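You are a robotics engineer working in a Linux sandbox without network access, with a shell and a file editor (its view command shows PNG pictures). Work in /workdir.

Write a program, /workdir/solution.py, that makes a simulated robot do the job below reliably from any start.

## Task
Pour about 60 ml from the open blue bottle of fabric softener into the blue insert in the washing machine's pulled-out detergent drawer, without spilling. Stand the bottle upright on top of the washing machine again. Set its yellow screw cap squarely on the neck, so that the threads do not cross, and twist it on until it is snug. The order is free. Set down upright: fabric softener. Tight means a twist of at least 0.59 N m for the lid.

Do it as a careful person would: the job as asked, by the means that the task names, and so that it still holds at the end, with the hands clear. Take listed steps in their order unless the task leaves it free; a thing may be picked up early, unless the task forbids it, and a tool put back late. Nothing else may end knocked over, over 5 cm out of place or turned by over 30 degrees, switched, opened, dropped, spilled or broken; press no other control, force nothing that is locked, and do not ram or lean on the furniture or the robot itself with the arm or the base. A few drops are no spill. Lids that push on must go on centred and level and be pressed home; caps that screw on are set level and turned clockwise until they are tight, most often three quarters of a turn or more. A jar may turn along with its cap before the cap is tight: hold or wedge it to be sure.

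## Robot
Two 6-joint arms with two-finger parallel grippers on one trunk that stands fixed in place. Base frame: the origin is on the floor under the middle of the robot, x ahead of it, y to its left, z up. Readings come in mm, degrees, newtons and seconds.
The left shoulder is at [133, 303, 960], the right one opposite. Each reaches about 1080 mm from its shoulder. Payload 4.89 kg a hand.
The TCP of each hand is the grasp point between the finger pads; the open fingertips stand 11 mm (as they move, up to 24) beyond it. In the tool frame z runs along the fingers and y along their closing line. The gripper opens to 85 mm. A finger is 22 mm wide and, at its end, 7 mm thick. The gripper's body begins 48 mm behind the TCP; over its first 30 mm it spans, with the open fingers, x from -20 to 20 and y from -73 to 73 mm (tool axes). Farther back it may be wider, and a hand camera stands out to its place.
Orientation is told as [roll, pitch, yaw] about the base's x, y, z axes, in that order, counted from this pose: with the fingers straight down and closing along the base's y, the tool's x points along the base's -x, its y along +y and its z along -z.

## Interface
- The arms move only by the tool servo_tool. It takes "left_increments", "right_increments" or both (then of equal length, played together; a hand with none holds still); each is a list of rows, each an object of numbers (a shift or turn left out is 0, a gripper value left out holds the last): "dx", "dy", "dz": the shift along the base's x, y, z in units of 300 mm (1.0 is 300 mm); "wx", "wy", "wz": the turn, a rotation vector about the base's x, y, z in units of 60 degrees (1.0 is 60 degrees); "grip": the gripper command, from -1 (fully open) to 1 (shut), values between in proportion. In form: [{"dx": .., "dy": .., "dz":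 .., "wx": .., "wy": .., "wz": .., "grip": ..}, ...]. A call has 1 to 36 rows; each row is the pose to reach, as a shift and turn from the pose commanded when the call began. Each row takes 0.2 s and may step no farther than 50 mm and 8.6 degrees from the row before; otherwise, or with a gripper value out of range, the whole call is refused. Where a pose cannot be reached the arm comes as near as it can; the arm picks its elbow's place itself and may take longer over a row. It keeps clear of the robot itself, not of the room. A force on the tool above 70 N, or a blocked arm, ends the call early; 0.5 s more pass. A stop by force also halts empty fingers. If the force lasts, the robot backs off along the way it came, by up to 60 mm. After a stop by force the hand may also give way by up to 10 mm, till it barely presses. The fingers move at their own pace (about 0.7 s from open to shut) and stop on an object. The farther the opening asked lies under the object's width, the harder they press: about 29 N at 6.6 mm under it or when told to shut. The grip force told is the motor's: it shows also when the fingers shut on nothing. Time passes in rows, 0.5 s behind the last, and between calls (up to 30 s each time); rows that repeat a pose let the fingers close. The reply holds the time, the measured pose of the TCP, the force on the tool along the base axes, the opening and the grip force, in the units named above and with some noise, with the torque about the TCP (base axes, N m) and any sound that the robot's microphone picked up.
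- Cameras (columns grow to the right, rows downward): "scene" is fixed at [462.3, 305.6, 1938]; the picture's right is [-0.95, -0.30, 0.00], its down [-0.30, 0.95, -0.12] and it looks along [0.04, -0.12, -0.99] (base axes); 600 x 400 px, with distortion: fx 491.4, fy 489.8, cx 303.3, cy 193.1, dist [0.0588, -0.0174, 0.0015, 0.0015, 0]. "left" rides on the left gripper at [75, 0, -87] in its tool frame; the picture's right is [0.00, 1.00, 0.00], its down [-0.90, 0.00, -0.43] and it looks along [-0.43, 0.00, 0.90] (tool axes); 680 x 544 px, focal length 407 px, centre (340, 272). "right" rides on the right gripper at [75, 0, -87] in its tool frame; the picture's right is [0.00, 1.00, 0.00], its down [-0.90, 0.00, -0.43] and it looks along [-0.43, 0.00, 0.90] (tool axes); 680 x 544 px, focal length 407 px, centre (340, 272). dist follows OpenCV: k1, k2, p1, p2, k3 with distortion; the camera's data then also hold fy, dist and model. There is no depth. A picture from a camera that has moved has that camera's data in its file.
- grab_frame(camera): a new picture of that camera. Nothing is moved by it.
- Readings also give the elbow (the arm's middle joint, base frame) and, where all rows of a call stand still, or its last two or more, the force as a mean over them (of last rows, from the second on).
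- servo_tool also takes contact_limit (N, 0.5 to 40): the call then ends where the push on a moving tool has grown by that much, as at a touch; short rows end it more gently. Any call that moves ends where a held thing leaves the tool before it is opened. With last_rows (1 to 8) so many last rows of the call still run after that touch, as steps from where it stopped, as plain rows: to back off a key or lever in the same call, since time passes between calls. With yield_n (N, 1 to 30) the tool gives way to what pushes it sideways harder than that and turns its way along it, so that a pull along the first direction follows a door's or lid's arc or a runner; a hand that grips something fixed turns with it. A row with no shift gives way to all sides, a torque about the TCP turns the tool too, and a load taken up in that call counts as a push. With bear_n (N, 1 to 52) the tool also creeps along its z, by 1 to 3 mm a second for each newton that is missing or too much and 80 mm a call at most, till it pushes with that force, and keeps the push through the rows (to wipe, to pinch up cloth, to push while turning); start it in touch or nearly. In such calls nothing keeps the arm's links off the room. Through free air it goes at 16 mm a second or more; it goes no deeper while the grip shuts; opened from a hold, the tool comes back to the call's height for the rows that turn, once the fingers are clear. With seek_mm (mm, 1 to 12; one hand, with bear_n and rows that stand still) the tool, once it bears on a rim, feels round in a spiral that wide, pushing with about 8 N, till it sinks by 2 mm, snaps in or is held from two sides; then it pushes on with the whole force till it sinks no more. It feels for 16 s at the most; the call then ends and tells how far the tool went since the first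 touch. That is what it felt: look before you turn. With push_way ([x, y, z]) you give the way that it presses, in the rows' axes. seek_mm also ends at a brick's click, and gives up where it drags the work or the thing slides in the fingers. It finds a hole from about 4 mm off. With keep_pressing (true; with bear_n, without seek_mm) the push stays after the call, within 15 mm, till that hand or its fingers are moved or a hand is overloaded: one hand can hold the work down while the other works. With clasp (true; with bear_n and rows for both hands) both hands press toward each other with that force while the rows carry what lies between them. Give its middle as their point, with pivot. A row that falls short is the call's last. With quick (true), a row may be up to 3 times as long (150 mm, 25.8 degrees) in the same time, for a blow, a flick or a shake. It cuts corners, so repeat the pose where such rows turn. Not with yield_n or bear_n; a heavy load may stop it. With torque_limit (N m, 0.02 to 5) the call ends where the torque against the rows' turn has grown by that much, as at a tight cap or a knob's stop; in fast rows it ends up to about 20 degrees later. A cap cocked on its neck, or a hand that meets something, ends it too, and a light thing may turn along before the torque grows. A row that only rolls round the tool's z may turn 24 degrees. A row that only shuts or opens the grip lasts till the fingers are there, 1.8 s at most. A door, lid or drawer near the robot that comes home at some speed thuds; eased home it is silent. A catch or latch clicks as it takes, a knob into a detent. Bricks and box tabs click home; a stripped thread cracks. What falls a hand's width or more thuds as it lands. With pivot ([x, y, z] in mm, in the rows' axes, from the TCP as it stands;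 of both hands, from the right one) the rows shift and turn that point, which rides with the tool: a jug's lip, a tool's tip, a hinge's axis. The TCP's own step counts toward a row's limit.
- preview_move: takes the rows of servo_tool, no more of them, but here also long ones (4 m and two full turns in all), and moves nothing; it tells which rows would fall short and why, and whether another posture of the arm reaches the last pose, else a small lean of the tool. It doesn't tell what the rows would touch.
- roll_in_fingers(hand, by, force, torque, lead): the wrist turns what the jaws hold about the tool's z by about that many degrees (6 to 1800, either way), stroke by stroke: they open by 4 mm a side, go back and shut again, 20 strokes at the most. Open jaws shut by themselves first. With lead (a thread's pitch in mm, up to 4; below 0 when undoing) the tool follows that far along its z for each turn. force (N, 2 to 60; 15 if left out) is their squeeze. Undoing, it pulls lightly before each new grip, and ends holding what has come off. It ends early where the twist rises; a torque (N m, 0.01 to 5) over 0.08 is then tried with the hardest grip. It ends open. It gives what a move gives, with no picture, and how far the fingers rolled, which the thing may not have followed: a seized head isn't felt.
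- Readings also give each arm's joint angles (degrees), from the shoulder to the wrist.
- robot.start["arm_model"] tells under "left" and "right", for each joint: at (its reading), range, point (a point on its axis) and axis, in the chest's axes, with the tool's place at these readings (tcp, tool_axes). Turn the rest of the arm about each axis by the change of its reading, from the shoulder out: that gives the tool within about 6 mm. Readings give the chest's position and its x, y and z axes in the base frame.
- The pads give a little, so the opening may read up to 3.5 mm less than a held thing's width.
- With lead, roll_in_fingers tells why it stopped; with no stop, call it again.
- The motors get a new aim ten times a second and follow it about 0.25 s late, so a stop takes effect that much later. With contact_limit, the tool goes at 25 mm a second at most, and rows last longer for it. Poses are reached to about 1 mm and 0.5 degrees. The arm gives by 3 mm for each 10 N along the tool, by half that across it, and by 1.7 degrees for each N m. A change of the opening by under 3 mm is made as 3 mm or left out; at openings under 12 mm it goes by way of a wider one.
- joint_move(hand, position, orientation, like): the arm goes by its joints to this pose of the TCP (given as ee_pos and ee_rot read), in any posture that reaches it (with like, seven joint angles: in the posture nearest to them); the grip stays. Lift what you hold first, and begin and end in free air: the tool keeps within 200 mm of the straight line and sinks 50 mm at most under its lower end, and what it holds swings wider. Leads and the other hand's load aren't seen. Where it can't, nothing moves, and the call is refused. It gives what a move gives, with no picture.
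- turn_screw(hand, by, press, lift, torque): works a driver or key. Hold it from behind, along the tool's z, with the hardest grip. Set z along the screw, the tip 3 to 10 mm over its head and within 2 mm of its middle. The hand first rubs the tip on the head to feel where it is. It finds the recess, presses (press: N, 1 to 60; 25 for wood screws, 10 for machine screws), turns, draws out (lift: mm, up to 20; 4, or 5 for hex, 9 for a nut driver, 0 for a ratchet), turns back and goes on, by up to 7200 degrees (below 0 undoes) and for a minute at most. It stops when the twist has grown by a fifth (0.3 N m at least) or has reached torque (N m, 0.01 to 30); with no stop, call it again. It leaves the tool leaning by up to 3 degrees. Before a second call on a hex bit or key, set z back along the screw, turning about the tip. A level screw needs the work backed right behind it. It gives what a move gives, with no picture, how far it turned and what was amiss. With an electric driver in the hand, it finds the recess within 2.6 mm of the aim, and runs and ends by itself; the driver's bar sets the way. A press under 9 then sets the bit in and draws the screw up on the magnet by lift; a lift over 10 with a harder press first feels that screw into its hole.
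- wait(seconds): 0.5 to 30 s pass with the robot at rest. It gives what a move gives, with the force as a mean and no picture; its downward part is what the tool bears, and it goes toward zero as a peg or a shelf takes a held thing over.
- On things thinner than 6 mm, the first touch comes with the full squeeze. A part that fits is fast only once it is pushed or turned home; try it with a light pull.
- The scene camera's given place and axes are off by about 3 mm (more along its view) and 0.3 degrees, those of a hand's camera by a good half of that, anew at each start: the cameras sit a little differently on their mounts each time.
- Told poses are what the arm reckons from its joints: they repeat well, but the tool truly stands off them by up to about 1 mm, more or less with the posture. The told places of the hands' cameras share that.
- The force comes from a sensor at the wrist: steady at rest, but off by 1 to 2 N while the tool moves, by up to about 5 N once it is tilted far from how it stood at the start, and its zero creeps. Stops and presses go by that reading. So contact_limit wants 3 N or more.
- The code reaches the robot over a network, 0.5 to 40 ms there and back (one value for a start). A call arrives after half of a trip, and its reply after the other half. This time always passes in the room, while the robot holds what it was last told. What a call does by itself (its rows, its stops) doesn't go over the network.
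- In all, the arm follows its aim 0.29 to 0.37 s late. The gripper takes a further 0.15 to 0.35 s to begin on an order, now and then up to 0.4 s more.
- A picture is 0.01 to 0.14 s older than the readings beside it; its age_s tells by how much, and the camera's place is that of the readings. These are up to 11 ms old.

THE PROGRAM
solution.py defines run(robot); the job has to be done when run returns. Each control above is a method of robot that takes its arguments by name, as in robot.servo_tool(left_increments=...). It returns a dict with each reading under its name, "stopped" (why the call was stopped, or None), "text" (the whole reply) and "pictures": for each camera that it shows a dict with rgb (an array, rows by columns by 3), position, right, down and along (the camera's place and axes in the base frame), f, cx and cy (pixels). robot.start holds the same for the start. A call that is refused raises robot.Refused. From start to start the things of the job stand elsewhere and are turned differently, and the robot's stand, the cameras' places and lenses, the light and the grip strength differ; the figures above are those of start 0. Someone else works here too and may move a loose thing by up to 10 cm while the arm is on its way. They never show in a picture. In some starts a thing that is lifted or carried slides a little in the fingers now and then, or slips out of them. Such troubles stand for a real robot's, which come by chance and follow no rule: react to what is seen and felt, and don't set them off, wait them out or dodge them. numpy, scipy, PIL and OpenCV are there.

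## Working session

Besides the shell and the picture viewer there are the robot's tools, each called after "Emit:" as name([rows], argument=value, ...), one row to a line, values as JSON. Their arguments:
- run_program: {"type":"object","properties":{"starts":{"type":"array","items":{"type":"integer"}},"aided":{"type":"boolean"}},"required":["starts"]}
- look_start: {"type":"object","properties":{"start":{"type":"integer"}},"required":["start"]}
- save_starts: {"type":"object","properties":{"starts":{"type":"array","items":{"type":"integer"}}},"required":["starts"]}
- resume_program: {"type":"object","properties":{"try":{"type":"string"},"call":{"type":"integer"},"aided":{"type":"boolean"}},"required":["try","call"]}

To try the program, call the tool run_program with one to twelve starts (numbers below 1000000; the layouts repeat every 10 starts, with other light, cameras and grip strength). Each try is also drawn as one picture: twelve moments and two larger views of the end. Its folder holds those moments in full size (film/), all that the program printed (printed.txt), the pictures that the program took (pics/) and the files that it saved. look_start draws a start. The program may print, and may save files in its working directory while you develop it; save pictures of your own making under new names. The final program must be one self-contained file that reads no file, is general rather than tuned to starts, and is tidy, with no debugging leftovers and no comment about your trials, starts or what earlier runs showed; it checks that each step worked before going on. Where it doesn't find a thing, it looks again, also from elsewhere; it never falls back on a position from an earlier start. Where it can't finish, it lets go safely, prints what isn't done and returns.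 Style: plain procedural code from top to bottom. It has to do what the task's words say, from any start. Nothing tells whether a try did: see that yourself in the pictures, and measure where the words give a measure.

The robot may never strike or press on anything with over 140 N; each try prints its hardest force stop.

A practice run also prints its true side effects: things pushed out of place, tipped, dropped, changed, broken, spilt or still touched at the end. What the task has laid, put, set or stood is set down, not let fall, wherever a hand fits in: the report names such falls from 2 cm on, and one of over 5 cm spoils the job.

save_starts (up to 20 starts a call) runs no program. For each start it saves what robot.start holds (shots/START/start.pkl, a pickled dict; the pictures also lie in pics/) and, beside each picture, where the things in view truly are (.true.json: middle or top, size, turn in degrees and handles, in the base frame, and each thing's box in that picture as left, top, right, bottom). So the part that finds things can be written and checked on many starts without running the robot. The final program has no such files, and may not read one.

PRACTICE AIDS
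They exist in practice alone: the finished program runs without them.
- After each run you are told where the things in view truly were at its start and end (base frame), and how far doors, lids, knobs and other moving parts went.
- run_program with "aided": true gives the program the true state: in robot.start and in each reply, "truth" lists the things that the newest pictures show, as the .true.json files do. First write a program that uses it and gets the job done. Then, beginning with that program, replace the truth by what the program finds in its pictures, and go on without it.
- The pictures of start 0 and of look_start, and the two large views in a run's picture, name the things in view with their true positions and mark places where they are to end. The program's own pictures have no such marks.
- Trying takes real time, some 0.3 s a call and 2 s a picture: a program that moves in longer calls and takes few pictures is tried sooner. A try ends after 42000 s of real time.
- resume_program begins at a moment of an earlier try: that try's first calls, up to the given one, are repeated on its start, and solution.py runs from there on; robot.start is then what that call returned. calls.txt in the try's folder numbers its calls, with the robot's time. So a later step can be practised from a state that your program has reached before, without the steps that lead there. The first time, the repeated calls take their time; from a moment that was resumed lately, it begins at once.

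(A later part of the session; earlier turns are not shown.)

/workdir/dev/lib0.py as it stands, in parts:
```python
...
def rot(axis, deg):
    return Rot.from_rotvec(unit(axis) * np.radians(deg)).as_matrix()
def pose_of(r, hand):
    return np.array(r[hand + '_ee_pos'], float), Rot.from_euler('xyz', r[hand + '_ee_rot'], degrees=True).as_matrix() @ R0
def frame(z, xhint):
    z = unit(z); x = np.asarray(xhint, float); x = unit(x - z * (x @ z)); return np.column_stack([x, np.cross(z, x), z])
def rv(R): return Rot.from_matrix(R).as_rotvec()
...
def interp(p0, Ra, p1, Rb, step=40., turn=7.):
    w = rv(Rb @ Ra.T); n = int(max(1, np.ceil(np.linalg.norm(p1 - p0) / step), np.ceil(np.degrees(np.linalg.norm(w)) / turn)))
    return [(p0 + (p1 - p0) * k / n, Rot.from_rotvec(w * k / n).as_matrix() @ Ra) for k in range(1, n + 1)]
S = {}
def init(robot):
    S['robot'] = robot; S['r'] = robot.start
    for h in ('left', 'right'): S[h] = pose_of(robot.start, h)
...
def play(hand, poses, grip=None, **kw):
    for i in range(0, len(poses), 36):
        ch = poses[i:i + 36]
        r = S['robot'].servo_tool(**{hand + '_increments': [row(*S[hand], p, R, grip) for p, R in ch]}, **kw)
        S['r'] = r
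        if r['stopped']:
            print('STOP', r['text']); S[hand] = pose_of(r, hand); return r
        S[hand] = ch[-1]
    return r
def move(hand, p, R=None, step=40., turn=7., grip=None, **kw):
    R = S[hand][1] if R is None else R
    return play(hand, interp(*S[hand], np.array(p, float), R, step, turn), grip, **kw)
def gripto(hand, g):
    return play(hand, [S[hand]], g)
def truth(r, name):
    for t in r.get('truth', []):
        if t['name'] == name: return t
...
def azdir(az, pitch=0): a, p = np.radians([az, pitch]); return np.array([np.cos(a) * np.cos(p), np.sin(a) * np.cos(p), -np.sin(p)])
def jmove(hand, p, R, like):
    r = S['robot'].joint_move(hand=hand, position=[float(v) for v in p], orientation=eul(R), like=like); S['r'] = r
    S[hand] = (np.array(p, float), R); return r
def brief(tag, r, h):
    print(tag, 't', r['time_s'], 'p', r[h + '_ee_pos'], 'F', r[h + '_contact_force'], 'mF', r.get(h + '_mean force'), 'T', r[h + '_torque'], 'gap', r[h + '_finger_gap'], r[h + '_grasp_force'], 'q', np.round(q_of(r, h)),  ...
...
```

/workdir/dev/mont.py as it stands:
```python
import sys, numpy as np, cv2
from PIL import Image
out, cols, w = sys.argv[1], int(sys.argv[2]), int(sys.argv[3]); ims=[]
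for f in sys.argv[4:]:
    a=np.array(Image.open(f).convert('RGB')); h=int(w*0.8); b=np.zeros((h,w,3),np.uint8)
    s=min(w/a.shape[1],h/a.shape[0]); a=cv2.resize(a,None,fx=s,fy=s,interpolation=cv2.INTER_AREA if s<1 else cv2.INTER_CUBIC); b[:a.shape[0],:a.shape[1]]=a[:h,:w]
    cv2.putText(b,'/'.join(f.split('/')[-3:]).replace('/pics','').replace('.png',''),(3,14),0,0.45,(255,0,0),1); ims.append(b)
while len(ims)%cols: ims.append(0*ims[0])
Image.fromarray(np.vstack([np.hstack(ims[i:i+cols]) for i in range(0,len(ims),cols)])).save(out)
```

View /workdir/dev/a.png

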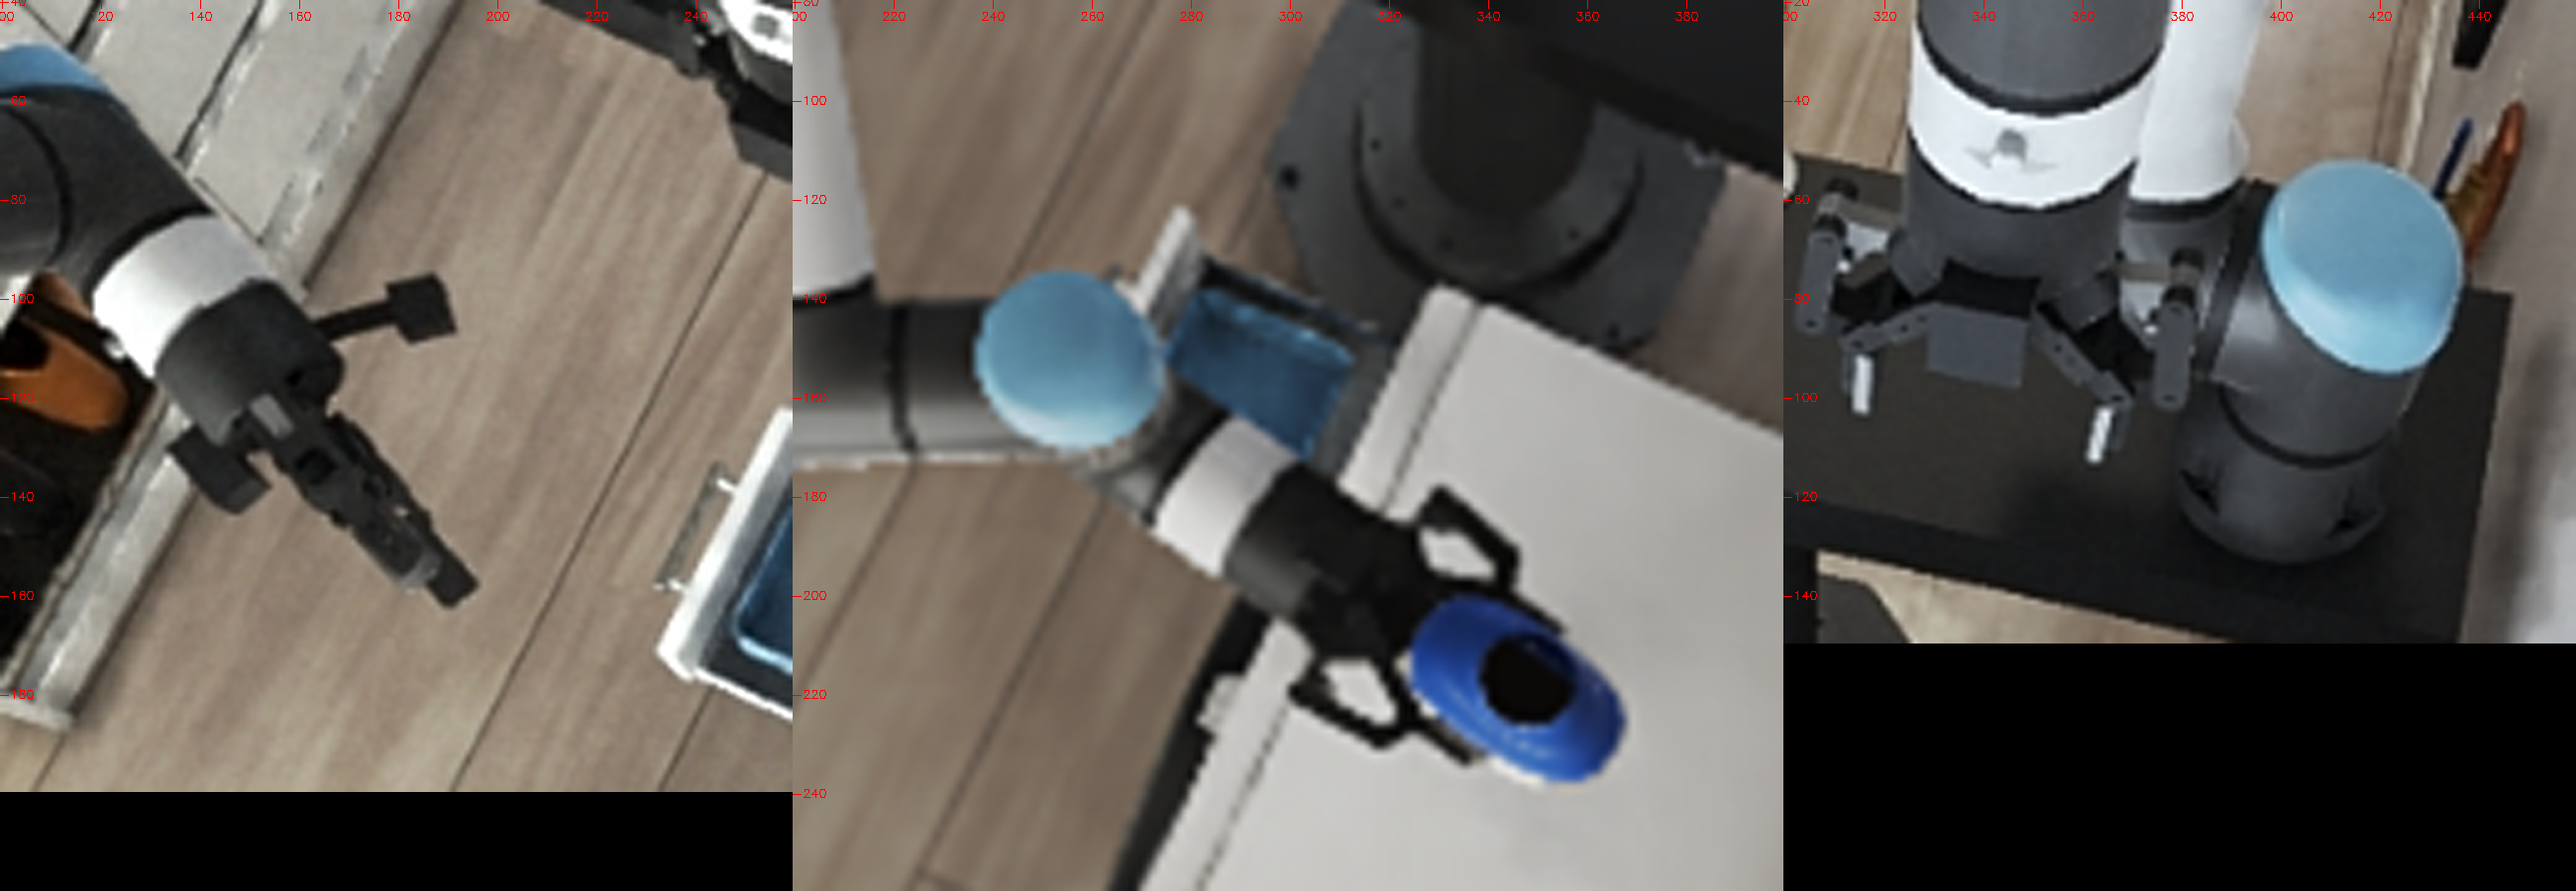

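```bash
cd /workdir; python3 - <<'E'
s=open('dev/lib0.py').read()
s=s.replace("""        S[hand] = ch[-1]
""","""        S[hand] = ch[-1]
        pm, Rm = pose_of(r, hand)
        if np.linalg.norm(pm - ch[-1][0]) > 6 or np.degrees(np.linalg.norm(rv(Rm @ ch[-1][1].T))) > 3:
            print('SHORT', pm, ch[-1][0]); S[hand] = (pm, Rm); return r
""")
open('dev/lib0.py','w').write(s)
E
cat > dev/e3.py <<'E'
def pour_pose(lipxy, az, tilt, lipz):
    R = rot(azdir(az), -tilt) @ frame(azdir(az), [0, 0, 1])
    side = frame(azdir(az), [0, 0, 1]).T @ azdir(az + 90)
    lip = np.array([122, 0, 8]) + 21.5 * side
    return np.array([*lipxy, lipz]) - R @ lip, R
def run(robot):
    init(robot)
    b = truth(robot.start, 'fabric softener'); c = np.array(b['centre']); ins = np.array(truth(robot.start, 'detergent insert')['centre'])
    az = 80
    R = frame(azdir(az), [0, 0, 1])
    brief('jm', jmove('right', c - azdir(az) * 200 + [0, 0, 170], R, [30, 10, 0, 95, 40, -50, 0]), 'right')
    brief('pre', move('right', c - azdir(az) * 120 + [0, 0, -21], R), 'right')
    brief('in', move('right', c + [0, 0, -21] - azdir(az) * 8, R, step=15), 'right')
    brief('grip', gripto('right', 1), 'right')
    brief('lift', move('right', S['right'][0] + [0, 0, 30], step=10), 'right')
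    lip = ins[:2] - 10 * azdir(150)[:2]
    def lz(t): return np.interp(t, [0, 30, 50, 60, 70, 80, 90], [1112, 1085, 1030, 985, 930, 880, 862])
    brief('carry', move('right', *pour_pose(lip, 58, 0, lz(0)), step=20, turn=4), 'right')
    brief('w', robot.wait(seconds=4), 'right')
    brief('tilt', play('right', [pour_pose(lip, 58, t, lz(t)) for t in range(3, 61, 3)]), 'right')
    brief('l', move('left', [330, 60, 1250]), 'left')
    brief('l', move('left', [320, 40, 1100]), 'left')
    robot.grab_frame(camera='left')
    for t in range(62, 92, 2):
        play('right', [pour_pose(lip, 58, t - 1, lz(t - 1)), pour_pose(lip, 58, t, lz(t))])
        for k in range(2): r = robot.wait(seconds=1.5); print(t, r['time_s'], r['right_mean force'], r['right_torque'], r['right_ee_pos'], [l for l in r['text'].split('\n') if not l.startswith(('left', 'right', 'time', 'chest'))])
        if t >= 70: g = robot.grab_frame(camera='left')
        if t == 84: break
    print(g['truth'])
    brief('back', play('right', [pour_pose(lip, 58, t, lz(t)) for t in range(81, -1, -3)]), 'right')
    brief('w', robot.wait(seconds=4), 'right')
    g = robot.grab_frame(camera='left')
    print(g['truth'])
E
cat dev/lib0.py dev/e3.py > solution.py
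```

```text
(no output)
```

Emit:
run_program(starts=[1], aided=true)

```text
start 1: the program ran to its end; ended at 100 s after 58 calls; force stops 0; side effects: fabric softener is still touched; picture: runs/004_start1/film.png
truly, at the start (base frame, mm): fabric softener middle [568.0, 220.0, 981.0], turned -100.0 degrees; detergent insert middle [454.0, -8.0, 766.0], turned 0.0 degrees; washing machine top top [640.0, 310.0, 850.0], turned -90.0 degrees; gall soap bottle cap middle [672.0, 410.0, 1019.0], turned -90.0 degrees; gall soap bottle middle [672.0, 410.0, 938.0], turned -90.0 degrees
truly, at the end (base frame, mm): fabric softener middle [481.0, -25.0, 1011.0], turned -122.0 degrees; detergent insert middle [454.0, -8.0, 766.0], turned 0.0 degrees; washing machine top top [640.0, 310.0, 850.0], turned -90.0 degrees; washing machine detergent drawer middle [454.0, -33.0, 763.0], slid to 170.0 (shut 0.0, open 170.0); washing machine programme dial middle [633.0, 68.0, 779.0], turned to 0.0 degrees (shut 0.0, open 300.0); lid middle [800.0, 220.0, 868.0], turned -90.0 degrees; washing machine start key middle [828.0, 77.0, 775.0], slid to -0.0 (shut 0.0, open 2.0)
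truly, parts that move: washing machine programme dial turns from 0 (shut) to 300 (open) degrees: 0 at the start, 0 to 0 on the way, 0 at the end; washing machine detergent drawer slides from 0 (shut) to 170 (open) mm: 170 at the start, 170 to 170 on the way, 170 at the end; washing machine start key slides from 0 (shut) to 2 (open) mm: -0 at the start, -0 to -0 on the way, -0 at the end; washing machine power key slides from 0 (shut) to 2 (open) mm: -0 at the start, -0 to -0 on the way, -0 at the end; washing machine door turns from 0 (shut) to 125 (open) degrees: 0 at the start, 0 to 0 on the way, 0 at the end
54.0, -117.0, 775.0]], 'moves': 'slides', 'axis': [0.0, -1.0, 0.0], 'now': 170.0, 'shut_open': [0.0, 170.0]}, {'name': 'washing machine programme dial', 'centre': [633.0, 68.0, 779.0], 'handles': [[633.0, 66.0, 779.0]], 'moves': 'turns', 'axis': [0.0, 1.0, 0.0], 'pivot': [633.0, 80.0, 779.0], 'now': 0.0, 'shut_open': [0.0, 300.0]}, {'name': 'washing machine start key', 'centre': [828.0, 77.0, 775.0], 'handles': [[828.0, 75.0, 775.0]], 'moves': 'slides', 'axis': [0.0, 1.0, 0.0], 'now': -0.0, 'shut_open': [0.0, 2.0]}, {'name': 'washing machine power key', 'centre': [883.0, 77.0, 775.0], 'handles': [[883.0, 75.0, 775.0]], 'moves': 'slides', 'axis': [0.0, 1.0, 0.0], 'now': -0.0, 'shut_open': [0.0, 2.0]}, {'name': 'lid', 'centre': [800.0, 220.0, 868.0], 'size': [50.0, 50.0, 36.0], 'yaw': -90.0, 'tilt': 0, 'foot_top_z': [850.0, 886.0]}, {'name': 'washing machine door', 'centre': [638.0, 61.0, 510.0], 'handles': [[816.0, 4.0, 510.0]], 'moves': 'turns', 'axis': [0.0, 0.0, -1.0], 'pivot': [414.0, 68.0, 510.0], 'now': 0.0, 'shut_open': [0.0, 125.0]}]
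back t 95.0 p [476.7, -31.2, 989.7] F [-0.6, 1.2, -3.8] mF None T [-0.15, 0.02, -0.19] gap 61.6 30.1 q [  9.   7. 131.  48. -42.  -0.] None []
w t 99.5 p [476.7, -31.3, 989.8] F [-0.9, 1.2, -3.8] mF [-0.56, 1.18, -3.79] T [-0.16, 0.01, -0.23] gap 61.6 30.1 q [  9.   7. 131.  48. -41.  -0.] None []
[{'name': 'fabric softener', 'centre': [481.0, -25.0, 1011.0], 'size': [112.0, 66.0, 263.0], 'yaw': -122.0, 'tilt': 0, 'foot_top_z': [879.0, 1143.0]}, {'name': 'detergent insert', 'centre': [454.0, -8.0, 766.0], 'size': [110.0, 110.0, 50.0], 'yaw': 0.0, 'tilt': 0, 'foot_top_z': [741.0, 791.0]}, {'name': 'washing machine top', 'top': [640.0, 310.0, 850.0], 'size': [360.0, 520.0], 'yaw': -90.0}, {'name': 'washing machine detergent drawer', 'centre': [454.0, -33.0, 763.0], 'handles': [[454.0, -117.0, 775.0]], 'moves': 'slides', 'axis': [0.0, -1.0, 0.0], 'now': 170.0, 'shut_open': [0.0, 170.0]}, {'name': 'washing machine programme dial', 'centre': [633.0, 68.0, 779.0], 'handles': [[633.0, 66.0, 779.0]], 'moves': 'turns', 'axis': [0.0, 1.0, 0.0], 'pivot': [633.0, 80.0, 779.0], 'now': 0.0, 'shut_open': [0.0, 300.0]}, {'name': 'lid', 'centre': [800.0, 220.0, 868.0], 'size': [50.0, 50.0, 36.0], 'yaw': -90.0, 'tilt': 0, 'foot_top_z': [850.0, 886.0]}, {'name': 'washing machine start key', 'centre': [828.0, 77.0, 775.0], 'handles': [[828.0, 75.0, 775.0]], 'moves': 'slides', 'axis': [0.0, 1.0, 0.0], 'now': -0.0, 'shut_open': [0.0, 2.0]}]
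```

```bash
cd /workdir; cut -c1-220 runs/004_start1/printed.txt; python3 dev/mont.py dev/a.png 3 680 $(ls runs/004_start1/pics/*.png | grep -v 000_ | tail -9)
```

```text
jm t 3.0 p [533.5, 22.8, 1151.4] F [-0.5, 1.8, 0.5] mF None T [-0.14, -0.05, -0.13] gap 85.0 0.3 q [  9.  12.  96.  18. -19.  -0.] None []
pre t 4.9 p [547.3, 101.7, 960.1] F [-0.2, 1.4, 0.8] mF None T [-0.16, -0.06, -0.08] gap 85.0 0.0 q [ 18.  31. 101.  42. -28.  -0.] None []
in t 7.2 p [566.3, 212.1, 960.4] F [0.2, 1.5, 0.6] mF None T [-0.13, -0.08, -0.07] gap 85.0 0.0 q [ 28.  40.  85.  35. -37.  -0.] None []
grip t 9.4 p [566.1, 212.0, 960.4] F [-0.3, 1.2, 0.9] mF [-0.35, 1.16, 0.69] T [-0.14, -0.06, -0.01] gap 61.6 30.1 q [ 28.  40.  85.  35. -37.  -0.] None []
lift t 10.7 p [566.2, 211.8, 989.7] F [-0.1, 1.4, -4.5] mF None T [-0.11, -0.07, -0.11] gap 61.6 30.2 q [ 28.  38.  84.  31. -37.  -0.] None []
carry t 14.0 p [476.2, -31.2, 989.5] F [-0.6, 1.3, -4.0] mF None T [-0.13, 0.0, -0.21] gap 61.6 30.4 q [  9.   7. 131.  48. -41.   0.] None []
w t 18.5 p [476.3, -30.9, 990.0] F [-0.7, 1.8, -4.0] mF [-0.68, 1.55, -3.91] T [-0.14, 0.02, -0.27] gap 61.6 30.4 q [ 10.   7. 131.  48. -42.   0.] None []
tilt t 23.2 p [556.7, -81.6, 942.6] F [-0.6, 1.7, -3.6] mF None T [-0.08, 0.23, -0.23] gap 61.6 30.2 q [ -0.  19. 125.  54. -32. -60.] None []
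l t 25.9 p [329.9, 60.0, 1250.0] F [0.0, -0.3, -0.5] mF None T [0.03, 0.01, -0.01] gap 85.0 0.1 q [36. -6. 80. 74. 90. 36.] None []
l t 27.4 p [319.8, 39.7, 1099.9] F [0.1, 0.0, 0.5] mF None T [-0.01, -0.01, -0.01] gap 85.0 0.1 q [ 39.  -7. 102.  96.  90.  39.] None []
62 30.5 [-0.61, 1.74, -3.54] [-0.09, 0.23, -0.27] [558.3, -82.1, 935.6] []
62 32.5 [-0.56, 1.74, -3.55] [-0.05, 0.21, -0.23] [558.3, -82.1, 935.6] []
64 35.6 [-0.17, 1.68, -3.56] [-0.08, 0.23, -0.17] [559.1, -82.9, 928.9] []
64 37.6 [-0.19, 1.67, -3.56] [-0.09, 0.23, -0.19] [559.1, -82.9, 928.9] []
66 40.7 [-0.87, 1.27, -3.6] [-0.06, 0.21, -0.27] [560.5, -83.5, 921.8] []
66 42.7 [-0.9, 1.25, -3.61] [-0.06, 0.21, -0.25] [560.5, -83.5, 921.8] []
68 45.8 [-0.88, 1.71, -3.29] [-0.11, 0.23, -0.24] [560.9, -84.0, 915.0] []
68 47.8 [-0.9, 1.7, -3.3] [-0.11, 0.23, -0.24] [560.9, -84.0, 915.0] []
70 50.9 [-0.77, 1.38, -3.58] [-0.09, 0.23, -0.23] [562.1, -84.4, 908.2] []
70 52.9 [-0.78, 1.38, -3.58] [-0.09, 0.23, -0.25] [562.1, -84.4, 908.2] []
72 56.0 [-0.94, 1.38, -3.85] [-0.06, 0.2, -0.21] [562.3, -84.9, 902.6] []
72 58.0 [-0.96, 1.38, -3.83] [-0.07, 0.2, -0.22] [562.3, -84.9, 902.6] []
74 61.1 [-0.79, 1.77, -3.58] [-0.1, 0.2, -0.25] [562.5, -84.9, 897.3] []
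74 63.1 [-0.81, 1.76, -3.55] [-0.08, 0.18, -0.27] [562.5, -84.9, 897.3] []
76 66.3 [-0.61, 1.77, -3.45] [-0.08, 0.17, -0.22] [563.0, -85.3, 891.0] []
76 68.3 [-0.59, 1.76, -3.47] [-0.12, 0.19, -0.2] [563.0, -85.3, 891.0] []
78 71.4 [-0.77, 1.35, -3.86] [-0.08, 0.14, -0.22] [562.8, -85.4, 885.8] []
78 73.4 [-0.76, 1.35, -3.87] [-0.06, 0.13, -0.19] [562.8, -85.4, 885.8] []
80 76.5 [-0.63, 1.72, -3.57] [-0.08, 0.13, -0.24] [563.0, -85.5, 879.9] []
80 78.5 [-0.61, 1.7, -3.57] [-0.09, 0.14, -0.2] [563.0, -85.5, 879.9] []
82 81.6 [-0.6, 1.37, -3.77] [-0.11, 0.13, -0.18] [563.4, -85.5, 880.4] []
82 83.6 [-0.6, 1.37, -3.8] [-0.12, 0.13, -0.21] [563.4, -85.5, 880.4] []
84 86.7 [-0.96, 1.62, -3.43] [-0.16, 0.15, -0.29] [563.4, -85.5, 881.2] []
84 88.7 [-0.97, 1.62, -3.45] [-0.14, 0.13, -0.24] [563.4, -85.5, 881.2] []
[{'name': 'fabric softener', 'centre': [550.0, -68.0, 884.0], 'size': [112.0, 66.0, 263.0], 'yaw': -122.0, 'tilt': 84, 'foot_top_z': [837.0, 931.0]}, {'name': 'detergent insert', 'centre': [454.0, -8.0, 766.0], 'size': [
back t 95.0 p [476.7, -31.2, 989.7] F [-0.6, 1.2, -3.8] mF None T [-0.15, 0.02, -0.19] gap 61.6 30.1 q [  9.   7. 131.  48. -42.  -0.] None []
w t 99.5 p [476.7, -31.3, 989.8] F [-0.9, 1.2, -3.8] mF [-0.56, 1.18, -3.79] T [-0.16, 0.01, -0.23] gap 61.6 30.1 q [  9.   7. 131.  48. -41.  -0.] None []
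[{'name': 'fabric softener', 'centre': [481.0, -25.0, 1011.0], 'size': [112.0, 66.0, 263.0], 'yaw': -122.0, 'tilt': 0, 'foot_top_z': [879.0, 1143.0]}, {'name': 'detergent insert', 'centre': [454.0, -8.0, 766.0], 'size': 
```

View /workdir/dev/a.png

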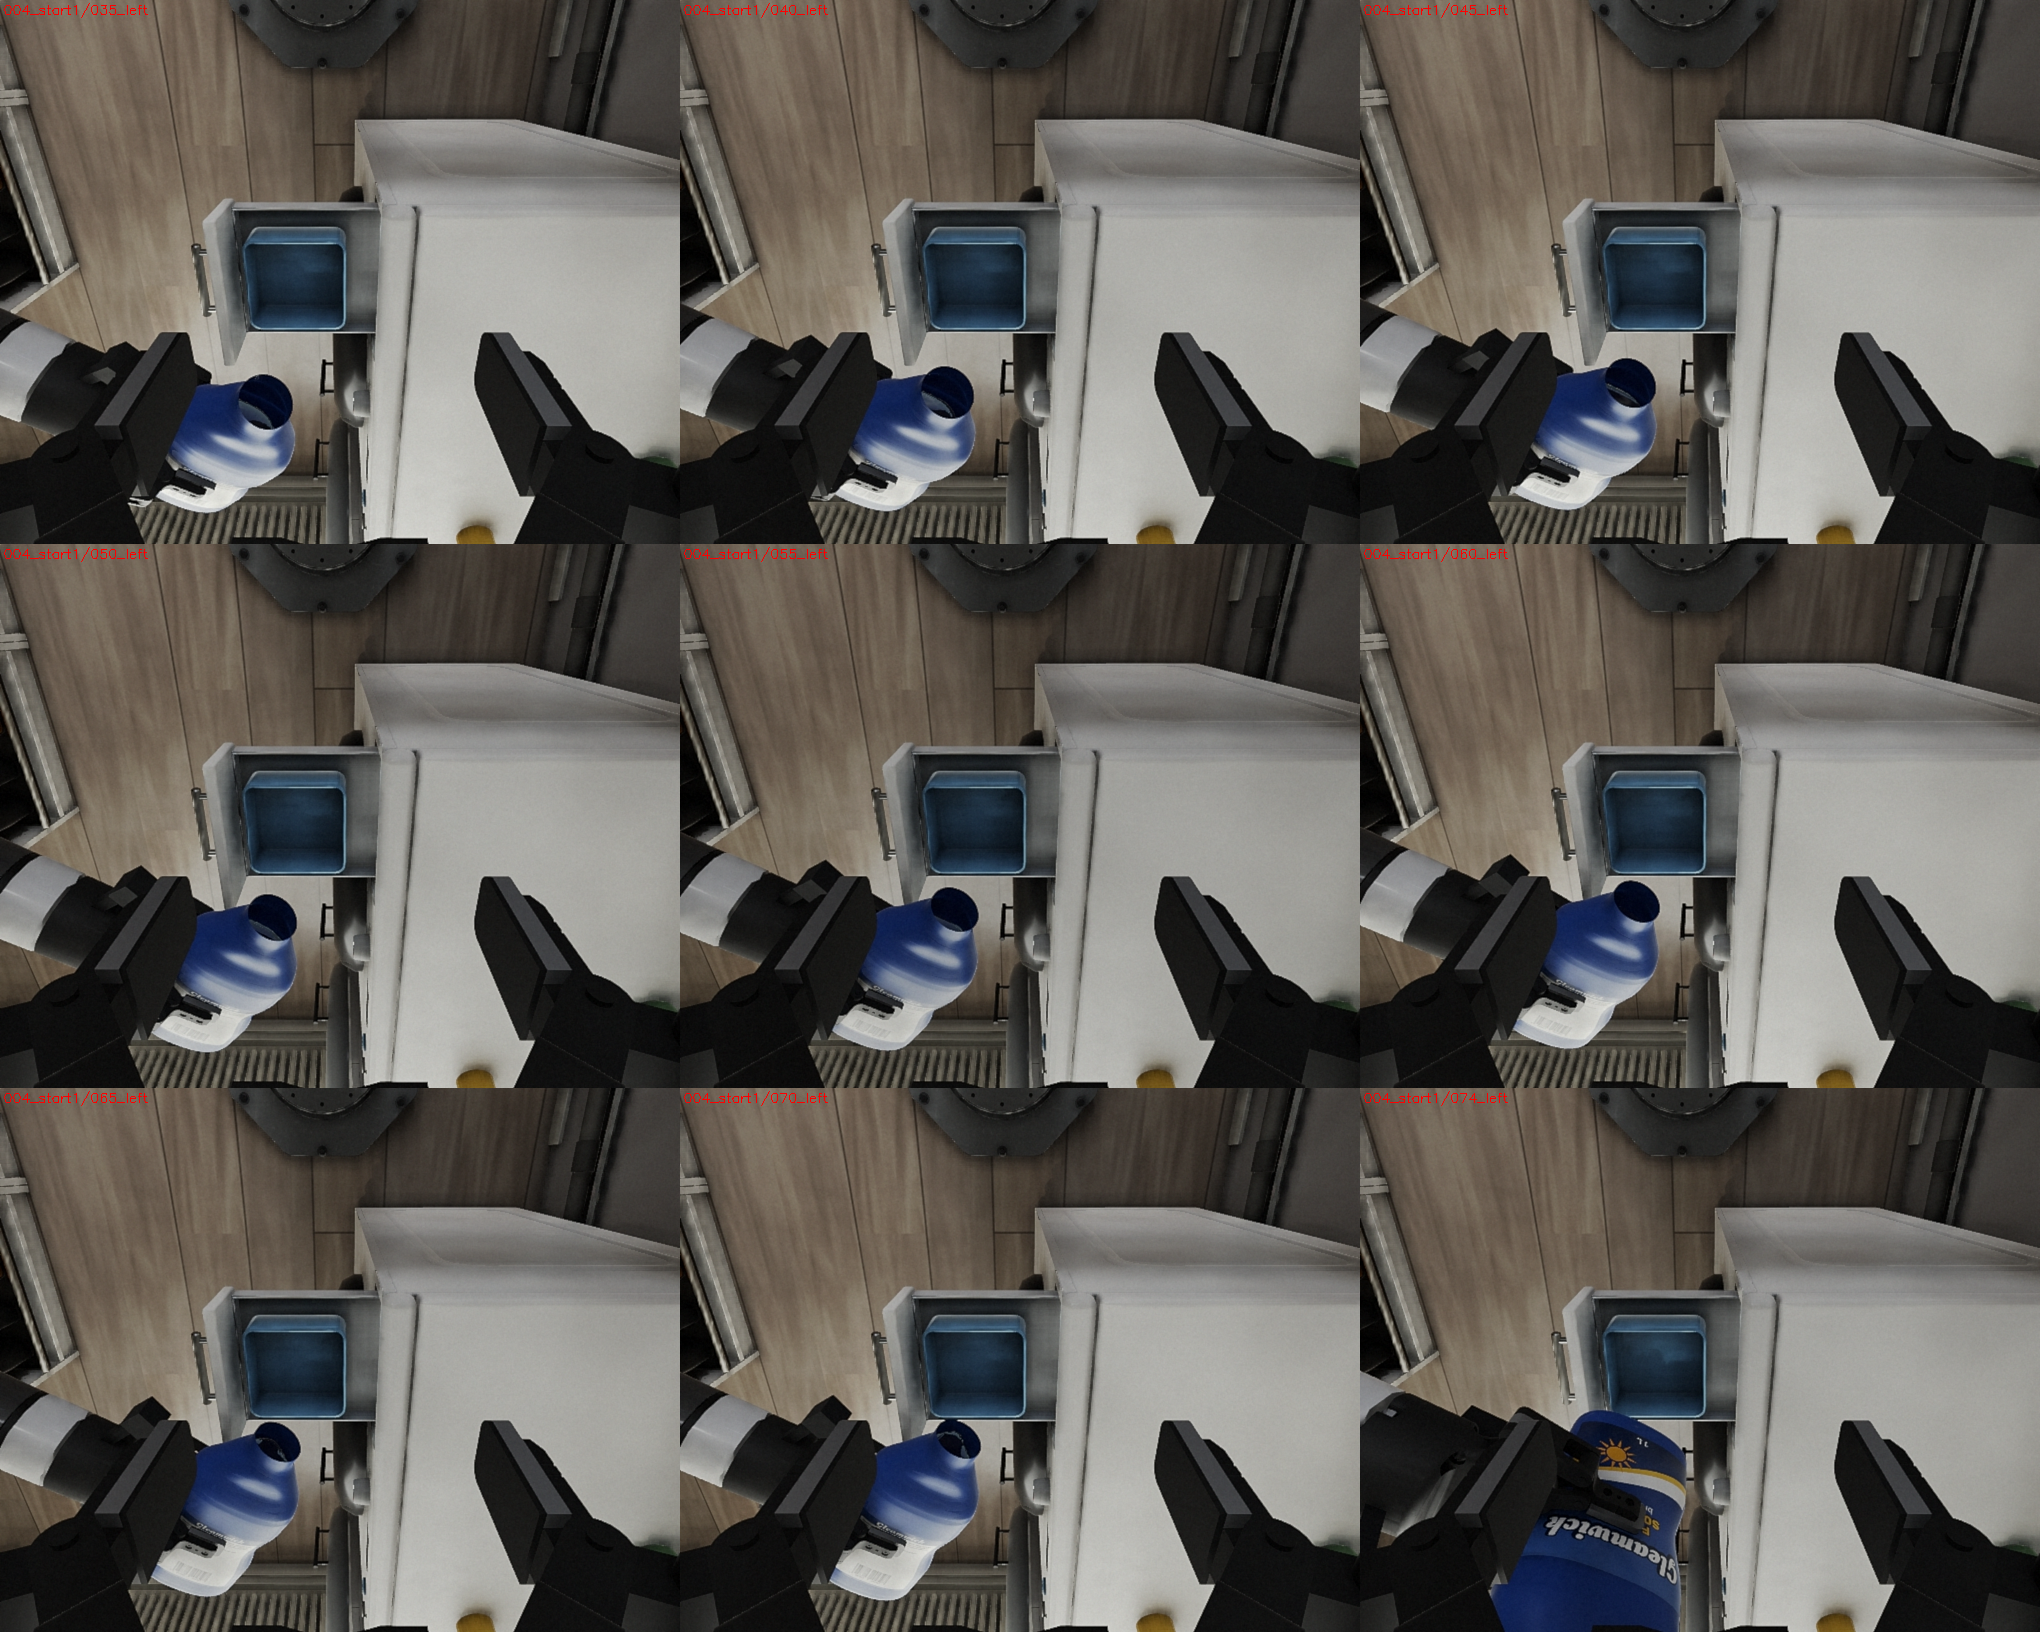

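```bash
cd /workdir; python3 - <<'E'
s=open('dev/e3.py').read()
a=s.index("    brief('tilt'"); b=s.index("    brief('w', robot.wait(seconds=4), 'right')\n    g =")
s=s[:a]+'''    brief('tilt', play('right', [pour_pose(lip, 58, t, lz(t)) for t in range(3, 82, 3)]), 'right')
    brief('l', move('left', [330, 60, 1250]), 'left')
    brief('l', move('left', [340, 20, 1000]), 'left')
    robot.grab_frame(camera='left')
    for t in range(83, 91, 1):
        r = play('right', [pour_pose(lip, 58, t, lz(t))]); print(t, r['time_s'], r['right_contact_force'])
        for k in range(6):
            r = robot.wait(seconds=0.5 if k < 3 else 2); print(t, r['time_s'], r['right_mean force'], r['right_torque'], r['right_ee_pos'], [l for l in r['text'].split('\\n') if not l.startswith(('left', 'right', 'time', 'chest'))])
            if k in (0, 5): g = robot.grab_frame(camera='left')
    print(g['truth'])
    brief('l', move('left', [320, 40, 1150]), 'left')
    brief('back', play('right', [pour_pose(lip, 58, t, lz(t)) for t in range(87, -1, -3)]), 'right')
'''+s[b:]
open('dev/e3.py','w').write(s)
E
cat dev/lib0.py dev/e3.py > solution.py
```

```text
(no output)
```

Emit:
run_program(starts=[1], aided=true)

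```text
start 1: the program ran to its end; ended at 134 s after 87 calls; force stops 0; side effects: fabric softener is still touched; picture: runs/005_start1/film.png
truly, at the start (base frame, mm): fabric softener middle [568.0, 220.0, 981.0], turned -100.0 degrees; detergent insert middle [454.0, -8.0, 766.0], turned 0.0 degrees; washing machine top top [640.0, 310.0, 850.0], turned -90.0 degrees; gall soap bottle cap middle [672.0, 410.0, 1019.0], turned -90.0 degrees; gall soap bottle middle [672.0, 410.0, 938.0], turned -90.0 degrees
truly, at the end (base frame, mm): fabric softener middle [481.0, -24.0, 1011.0], turned -122.0 degrees; detergent insert middle [454.0, -8.0, 766.0], turned 0.0 degrees; washing machine top top [640.0, 310.0, 850.0], turned -90.0 degrees; washing machine detergent drawer middle [454.0, -33.0, 763.0], slid to 170.0 (shut 0.0, open 170.0); washing machine programme dial middle [633.0, 68.0, 779.0], turned to 0.0 degrees (shut 0.0, open 300.0); lid middle [800.0, 220.0, 868.0], turned -90.0 degrees; washing machine start key middle [828.0, 77.0, 775.0], slid to -0.0 (shut 0.0, open 2.0)
truly, parts that move: washing machine programme dial turns from 0 (shut) to 300 (open) degrees: 0 at the start, 0 to 0 on the way, 0 at the end; washing machine detergent drawer slides from 0 (shut) to 170 (open) mm: 170 at the start, 170 to 170 on the way, 170 at the end; washing machine start key slides from 0 (shut) to 2 (open) mm: -0 at the start, -0 to -0 on the way, -0 at the end; washing machine power key slides from 0 (shut) to 2 (open) mm: -0 at the start, -0 to -0 on the way, -0 at the end; washing machine door turns from 0 (shut) to 125 (open) degrees: 0 at the start, 0 to 0 on the way, 0 at the end
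programme dial', 'centre': [633.0, 68.0, 779.0], 'handles': [[633.0, 66.0, 779.0]], 'moves': 'turns', 'axis': [0.0, 1.0, 0.0], 'pivot': [633.0, 80.0, 779.0], 'now': 0.0, 'shut_open': [0.0, 300.0]}, {'name': 'washing machine start key', 'centre': [828.0, 77.0, 775.0], 'handles': [[828.0, 75.0, 775.0]], 'moves': 'slides', 'axis': [0.0, 1.0, 0.0], 'now': -0.0, 'shut_open': [0.0, 2.0]}, {'name': 'washing machine power key', 'centre': [883.0, 77.0, 775.0], 'handles': [[883.0, 75.0, 775.0]], 'moves': 'slides', 'axis': [0.0, 1.0, 0.0], 'now': -0.0, 'shut_open': [0.0, 2.0]}, {'name': 'lid', 'centre': [800.0, 220.0, 868.0], 'size': [50.0, 50.0, 36.0], 'yaw': -90.0, 'tilt': 0, 'foot_top_z': [850.0, 886.0]}, {'name': 'washing machine door', 'centre': [638.0, 61.0, 510.0], 'handles': [[816.0, 4.0, 510.0]], 'moves': 'turns', 'axis': [0.0, 0.0, -1.0], 'pivot': [414.0, 68.0, 510.0], 'now': 0.0, 'shut_open': [0.0, 125.0]}]
l t 122.5 p [319.4, 39.9, 1149.9] F [-0.5, 0.4, 0.0] mF None T [-0.07, -0.09, -0.01] gap 85.0 0.1 q [39. -7. 96. 89. 90. 39.] None []
back t 129.2 p [476.5, -31.1, 989.7] F [-0.5, 1.0, -3.5] mF None T [-0.18, 0.04, -0.17] gap 61.6 30.6 q [  9.   7. 131.  48. -42.  -0.] None []
w t 133.8 p [476.6, -31.1, 989.7] F [-0.4, 1.0, -3.7] mF [-0.51, 1.21, -3.69] T [-0.16, 0.02, -0.16] gap 61.6 30.3 q [  9.   7. 131.  48. -42.  -0.] None []
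[{'name': 'fabric softener', 'centre': [481.0, -24.0, 1011.0], 'size': [112.0, 66.0, 263.0], 'yaw': -122.0, 'tilt': 0, 'foot_top_z': [879.0, 1142.0]}, {'name': 'detergent insert', 'centre': [454.0, -8.0, 766.0], 'size': [110.0, 110.0, 50.0], 'yaw': 0.0, 'tilt': 0, 'foot_top_z': [741.0, 791.0]}, {'name': 'washing machine top', 'top': [640.0, 310.0, 850.0], 'size': [360.0, 520.0], 'yaw': -90.0}, {'name': 'washing machine detergent drawer', 'centre': [454.0, -33.0, 763.0], 'handles': [[454.0, -117.0, 775.0]], 'moves': 'slides', 'axis': [0.0, -1.0, 0.0], 'now': 170.0, 'shut_open': [0.0, 170.0]}, {'name': 'washing machine programme dial', 'centre': [633.0, 68.0, 779.0], 'handles': [[633.0, 66.0, 779.0]], 'moves': 'turns', 'axis': [0.0, 1.0, 0.0], 'pivot': [633.0, 80.0, 779.0], 'now': 0.0, 'shut_open': [0.0, 300.0]}, {'name': 'lid', 'centre': [800.0, 220.0, 868.0], 'size': [50.0, 50.0, 36.0], 'yaw': -90.0, 'tilt': 0, 'foot_top_z': [850.0, 886.0]}, {'name': 'washing machine start key', 'centre': [828.0, 77.0, 775.0], 'handles': [[828.0, 75.0, 775.0]], 'moves': 'slides', 'axis': [0.0, 1.0, 0.0], 'now': -0.0, 'shut_open': [0.0, 2.0]}]
```

```bash
cd /workdir; cut -c1-220 runs/005_start1/printed.txt; python3 dev/mont.py dev/a.png 4 510 $(ls runs/005_start1/pics/*.png | grep -v 000_ | tail -16)
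```

```text
jm t 3.0 p [533.5, 22.8, 1151.4] F [-0.5, 1.8, 0.5] mF None T [-0.14, -0.05, -0.13] gap 85.0 0.3 q [  9.  12.  96.  18. -19.  -0.] None []
pre t 4.9 p [547.3, 101.7, 960.1] F [-0.2, 1.4, 0.8] mF None T [-0.16, -0.06, -0.08] gap 85.0 0.0 q [ 18.  31. 101.  42. -28.  -0.] None []
in t 7.2 p [566.3, 212.1, 960.4] F [0.2, 1.5, 0.6] mF None T [-0.13, -0.08, -0.07] gap 85.0 0.0 q [ 28.  40.  85.  35. -37.  -0.] None []
grip t 9.4 p [566.1, 212.0, 960.4] F [-0.3, 1.2, 0.9] mF [-0.35, 1.16, 0.69] T [-0.14, -0.06, -0.01] gap 61.6 30.1 q [ 28.  40.  85.  35. -37.  -0.] None []
lift t 10.7 p [566.2, 211.8, 989.7] F [-0.1, 1.4, -4.5] mF None T [-0.11, -0.07, -0.11] gap 61.6 30.2 q [ 28.  38.  84.  31. -37.  -0.] None []
carry t 14.0 p [476.2, -31.2, 989.5] F [-0.6, 1.3, -4.0] mF None T [-0.13, 0.0, -0.21] gap 61.6 30.4 q [  9.   7. 131.  48. -41.   0.] None []
w t 18.5 p [476.3, -30.9, 990.0] F [-0.7, 1.8, -4.0] mF [-0.68, 1.55, -3.91] T [-0.14, 0.02, -0.27] gap 61.6 30.4 q [ 10.   7. 131.  48. -42.   0.] None []
tilt t 24.6 p [563.0, -85.8, 879.9] F [-0.8, 2.2, -3.0] mF None T [-0.18, 0.19, -0.28] gap 61.6 30.2 q [ -1.  29. 126.  64. -31. -81.] None []
l t 27.3 p [329.4, 60.1, 1250.3] F [0.2, 0.4, -0.1] mF None T [-0.09, 0.03, 0.0] gap 85.0 0.1 q [36. -6. 80. 74. 90. 36.] None []
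l t 29.4 p [339.6, 19.8, 999.5] F [-0.5, -0.5, 0.9] mF None T [0.06, -0.09, 0.02] gap 85.0 0.1 q [ 39.   1. 111. 111.  90.  39.] None []
83 30.3 [-0.8, 1.5, -3.5]
83 31.3 [-0.82, 1.55, -3.65] [-0.13, 0.14, -0.25] [563.5, -85.9, 881.5] []
83 32.3 [-0.83, 1.51, -3.67] [-0.09, 0.12, -0.26] [563.5, -85.9, 881.5] []
83 33.3 [-0.79, 1.53, -3.69] [-0.12, 0.14, -0.23] [563.5, -85.9, 881.5] []
83 35.9 [-0.8, 1.54, -3.71] [-0.11, 0.14, -0.24] [563.5, -85.9, 881.5] []
83 38.4 [-0.81, 1.53, -3.71] [-0.11, 0.13, -0.25] [563.5, -85.9, 881.5] []
83 40.9 [-0.8, 1.53, -3.72] [-0.1, 0.12, -0.28] [563.5, -85.9, 881.5] []
84 41.8 [-0.5, 1.3, -4.0]
84 42.8 [-0.59, 1.38, -3.93] [-0.08, 0.09, -0.21] [562.9, -85.0, 881.7] []
84 43.8 [-0.59, 1.39, -3.96] [-0.1, 0.1, -0.2] [563.0, -85.0, 881.8] []
84 44.8 [-0.56, 1.39, -3.93] [-0.09, 0.1, -0.23] [563.0, -85.0, 881.8] []
84 47.3 [-0.59, 1.37, -3.95] [-0.1, 0.11, -0.23] [562.9, -85.0, 881.8] []
84 49.8 [-0.62, 1.36, -3.96] [-0.06, 0.08, -0.22] [563.0, -85.0, 881.8] []
84 52.3 [-0.62, 1.36, -3.96] [-0.08, 0.1, -0.19] [563.0, -85.0, 881.8] []
85 53.2 [-0.6, 1.2, -3.8]
85 54.2 [-0.57, 1.19, -3.91] [-0.09, 0.08, -0.19] [563.0, -85.0, 882.1] []
85 55.3 [-0.56, 1.19, -3.9] [-0.07, 0.06, -0.21] [563.0, -85.0, 882.0] []
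85 56.3 [-0.56, 1.21, -3.92] [-0.1, 0.08, -0.23] [563.0, -85.0, 882.0] []
85 58.8 [-0.57, 1.19, -3.89] [-0.12, 0.09, -0.2] [563.0, -85.0, 882.0] []
85 61.3 [-0.55, 1.2, -3.88] [-0.09, 0.08, -0.19] [563.0, -85.0, 882.0] []
85 63.8 [-0.58, 1.19, -3.86] [-0.12, 0.09, -0.21] [563.0, -85.0, 882.0] []
86 64.7 [-0.8, 1.6, -3.9]
86 65.7 [-0.77, 1.51, -3.89] [-0.09, 0.08, -0.24] [563.1, -85.0, 882.4] []
86 66.7 [-0.77, 1.51, -3.91] [-0.1, 0.09, -0.25] [563.1, -85.0, 882.4] []
86 67.7 [-0.76, 1.5, -3.9] [-0.1, 0.1, -0.21] [563.1, -85.0, 882.4] []
86 70.2 [-0.75, 1.51, -3.9] [-0.1, 0.09, -0.26] [563.1, -85.0, 882.4] []
86 72.7 [-0.75, 1.5, -3.9] [-0.08, 0.08, -0.27] [563.1, -85.0, 882.4] []
86 75.2 [-0.74, 1.5, -3.92] [-0.08, 0.07, -0.24] [563.1, -85.0, 882.4] []
87 76.1 [-0.5, 1.6, -3.9]
87 77.1 [-0.63, 1.63, -3.9] [-0.11, 0.09, -0.26] [563.2, -84.9, 882.5] []
87 78.2 [-0.63, 1.62, -3.89] [-0.08, 0.07, -0.21] [563.2, -85.0, 882.5] []
87 79.2 [-0.61, 1.62, -3.94] [-0.09, 0.08, -0.22] [563.2, -85.0, 882.5] []
87 81.7 [-0.6, 1.62, -3.92] [-0.11, 0.1, -0.22] [563.2, -84.9, 882.5] []
87 84.2 [-0.6, 1.63, -3.95] [-0.09, 0.09, -0.27] [563.2, -84.9, 882.5] []
87 86.7 [-0.6, 1.63, -3.93] [-0.1, 0.09, -0.26] [563.2, -85.0, 882.5] []
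88 87.6 [-0.6, 1.3, -3.7]
88 88.6 [-0.4, 1.33, -3.84] [-0.1, 0.09, -0.19] [562.4, -84.9, 882.9] []
88 89.6 [-0.38, 1.34, -3.81] [-0.1, 0.1, -0.18] [562.4, -84.9, 883.0] []
88 90.6 [-0.44, 1.35, -3.85] [-0.09, 0.09, -0.22] [562.4, -84.9, 882.9] []
88 93.1 [-0.41, 1.34, -3.83] [-0.1, 0.09, -0.2] [562.4, -84.9, 882.9] []
88 95.6 [-0.41, 1.3, -3.82] [-0.1, 0.08, -0.17] [562.4, -84.9, 883.0] []
88 98.1 [-0.42, 1.26, -3.78] [-0.09, 0.08, -0.18] [562.4, -84.9, 883.0] []
89 99.0 [-0.3, 1.5, -4.2]
89 100.0 [-0.51, 1.36, -4.13] [-0.06, 0.07, -0.2] [562.4, -84.9, 883.1] []
89 101.1 [-0.51, 1.36, -4.12] [-0.07, 0.08, -0.22] [562.4, -84.9, 883.1] []
89 102.1 [-0.5, 1.35, -4.11] [-0.07, 0.08, -0.17] [562.4, -84.9, 883.1] []
89 104.6 [-0.48, 1.35, -4.1] [-0.07, 0.09, -0.18] [562.4, -84.9, 883.1] []
89 107.1 [-0.49, 1.36, -4.12] [-0.05, 0.06, -0.17] [562.4, -84.9, 883.1] []
89 109.6 [-0.51, 1.35, -4.1] [-0.09, 0.1, -0.21] [562.4, -84.9, 883.1] []
90 110.5 [-0.5, 1.6, -4.1]
90 111.5 [-0.43, 1.57, -4.09] [-0.08, 0.08, -0.24] [562.1, -84.0, 883.3] []
90 112.5 [-0.41, 1.55, -4.07] [-0.09, 0.08, -0.23] [562.1, -84.0, 883.2] []
90 113.5 [-0.39, 1.57, -4.12] [-0.05, 0.06, -0.21] [562.1, -84.0, 883.2] []
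90 116.0 [-0.39, 1.56, -4.08] [-0.08, 0.07, -0.2] [562.1, -84.0, 883.2] []
90 118.5 [-0.41, 1.58, -4.09] [-0.05, 0.06, -0.24] [562.1, -84.0, 883.3] []
90 121.0 [-0.4, 1.56, -4.11] [-0.07, 0.07, -0.22] [562.1, -84.0, 883.2] []
[{'name': 'fabric softener', 'centre': [549.0, -66.0, 884.0], 'size': [112.0, 66.0, 263.0], 'yaw': -122.0, 'tilt': 90, 'foot_top_z': [850.0, 918.0]}, {'name': 'detergent insert', 'centre': [454.0, -8.0, 766.0], 'size': [
l t 122.5 p [319.4, 39.9, 1149.9] F [-0.5, 0.4, 0.0] mF None T [-0.07, -0.09, -0.01] gap 85.0 0.1 q [39. -7. 96. 89. 90. 39.] None []
back t 129.2 p [476.5, -31.1, 989.7] F [-0.5, 1.0, -3.5] mF None T [-0.18, 0.04, -0.17] gap 61.6 30.6 q [  9.   7. 131.  48. -42.  -0.] None []
w t 133.8 p [476.6, -31.1, 989.7] F [-0.4, 1.0, -3.7] mF [-0.51, 1.21, -3.69] T [-0.16, 0.02, -0.16] gap 61.6 30.3 q [  9.   7. 131.  48. -42.  -0.] None []
[{'name': 'fabric softener', 'centre': [481.0, -24.0, 1011.0], 'size': [112.0, 66.0, 263.0], 'yaw': -122.0, 'tilt': 0, 'foot_top_z': [879.0, 1142.0]}, {'name': 'detergent insert', 'centre': [454.0, -8.0, 766.0], 'size': 
```

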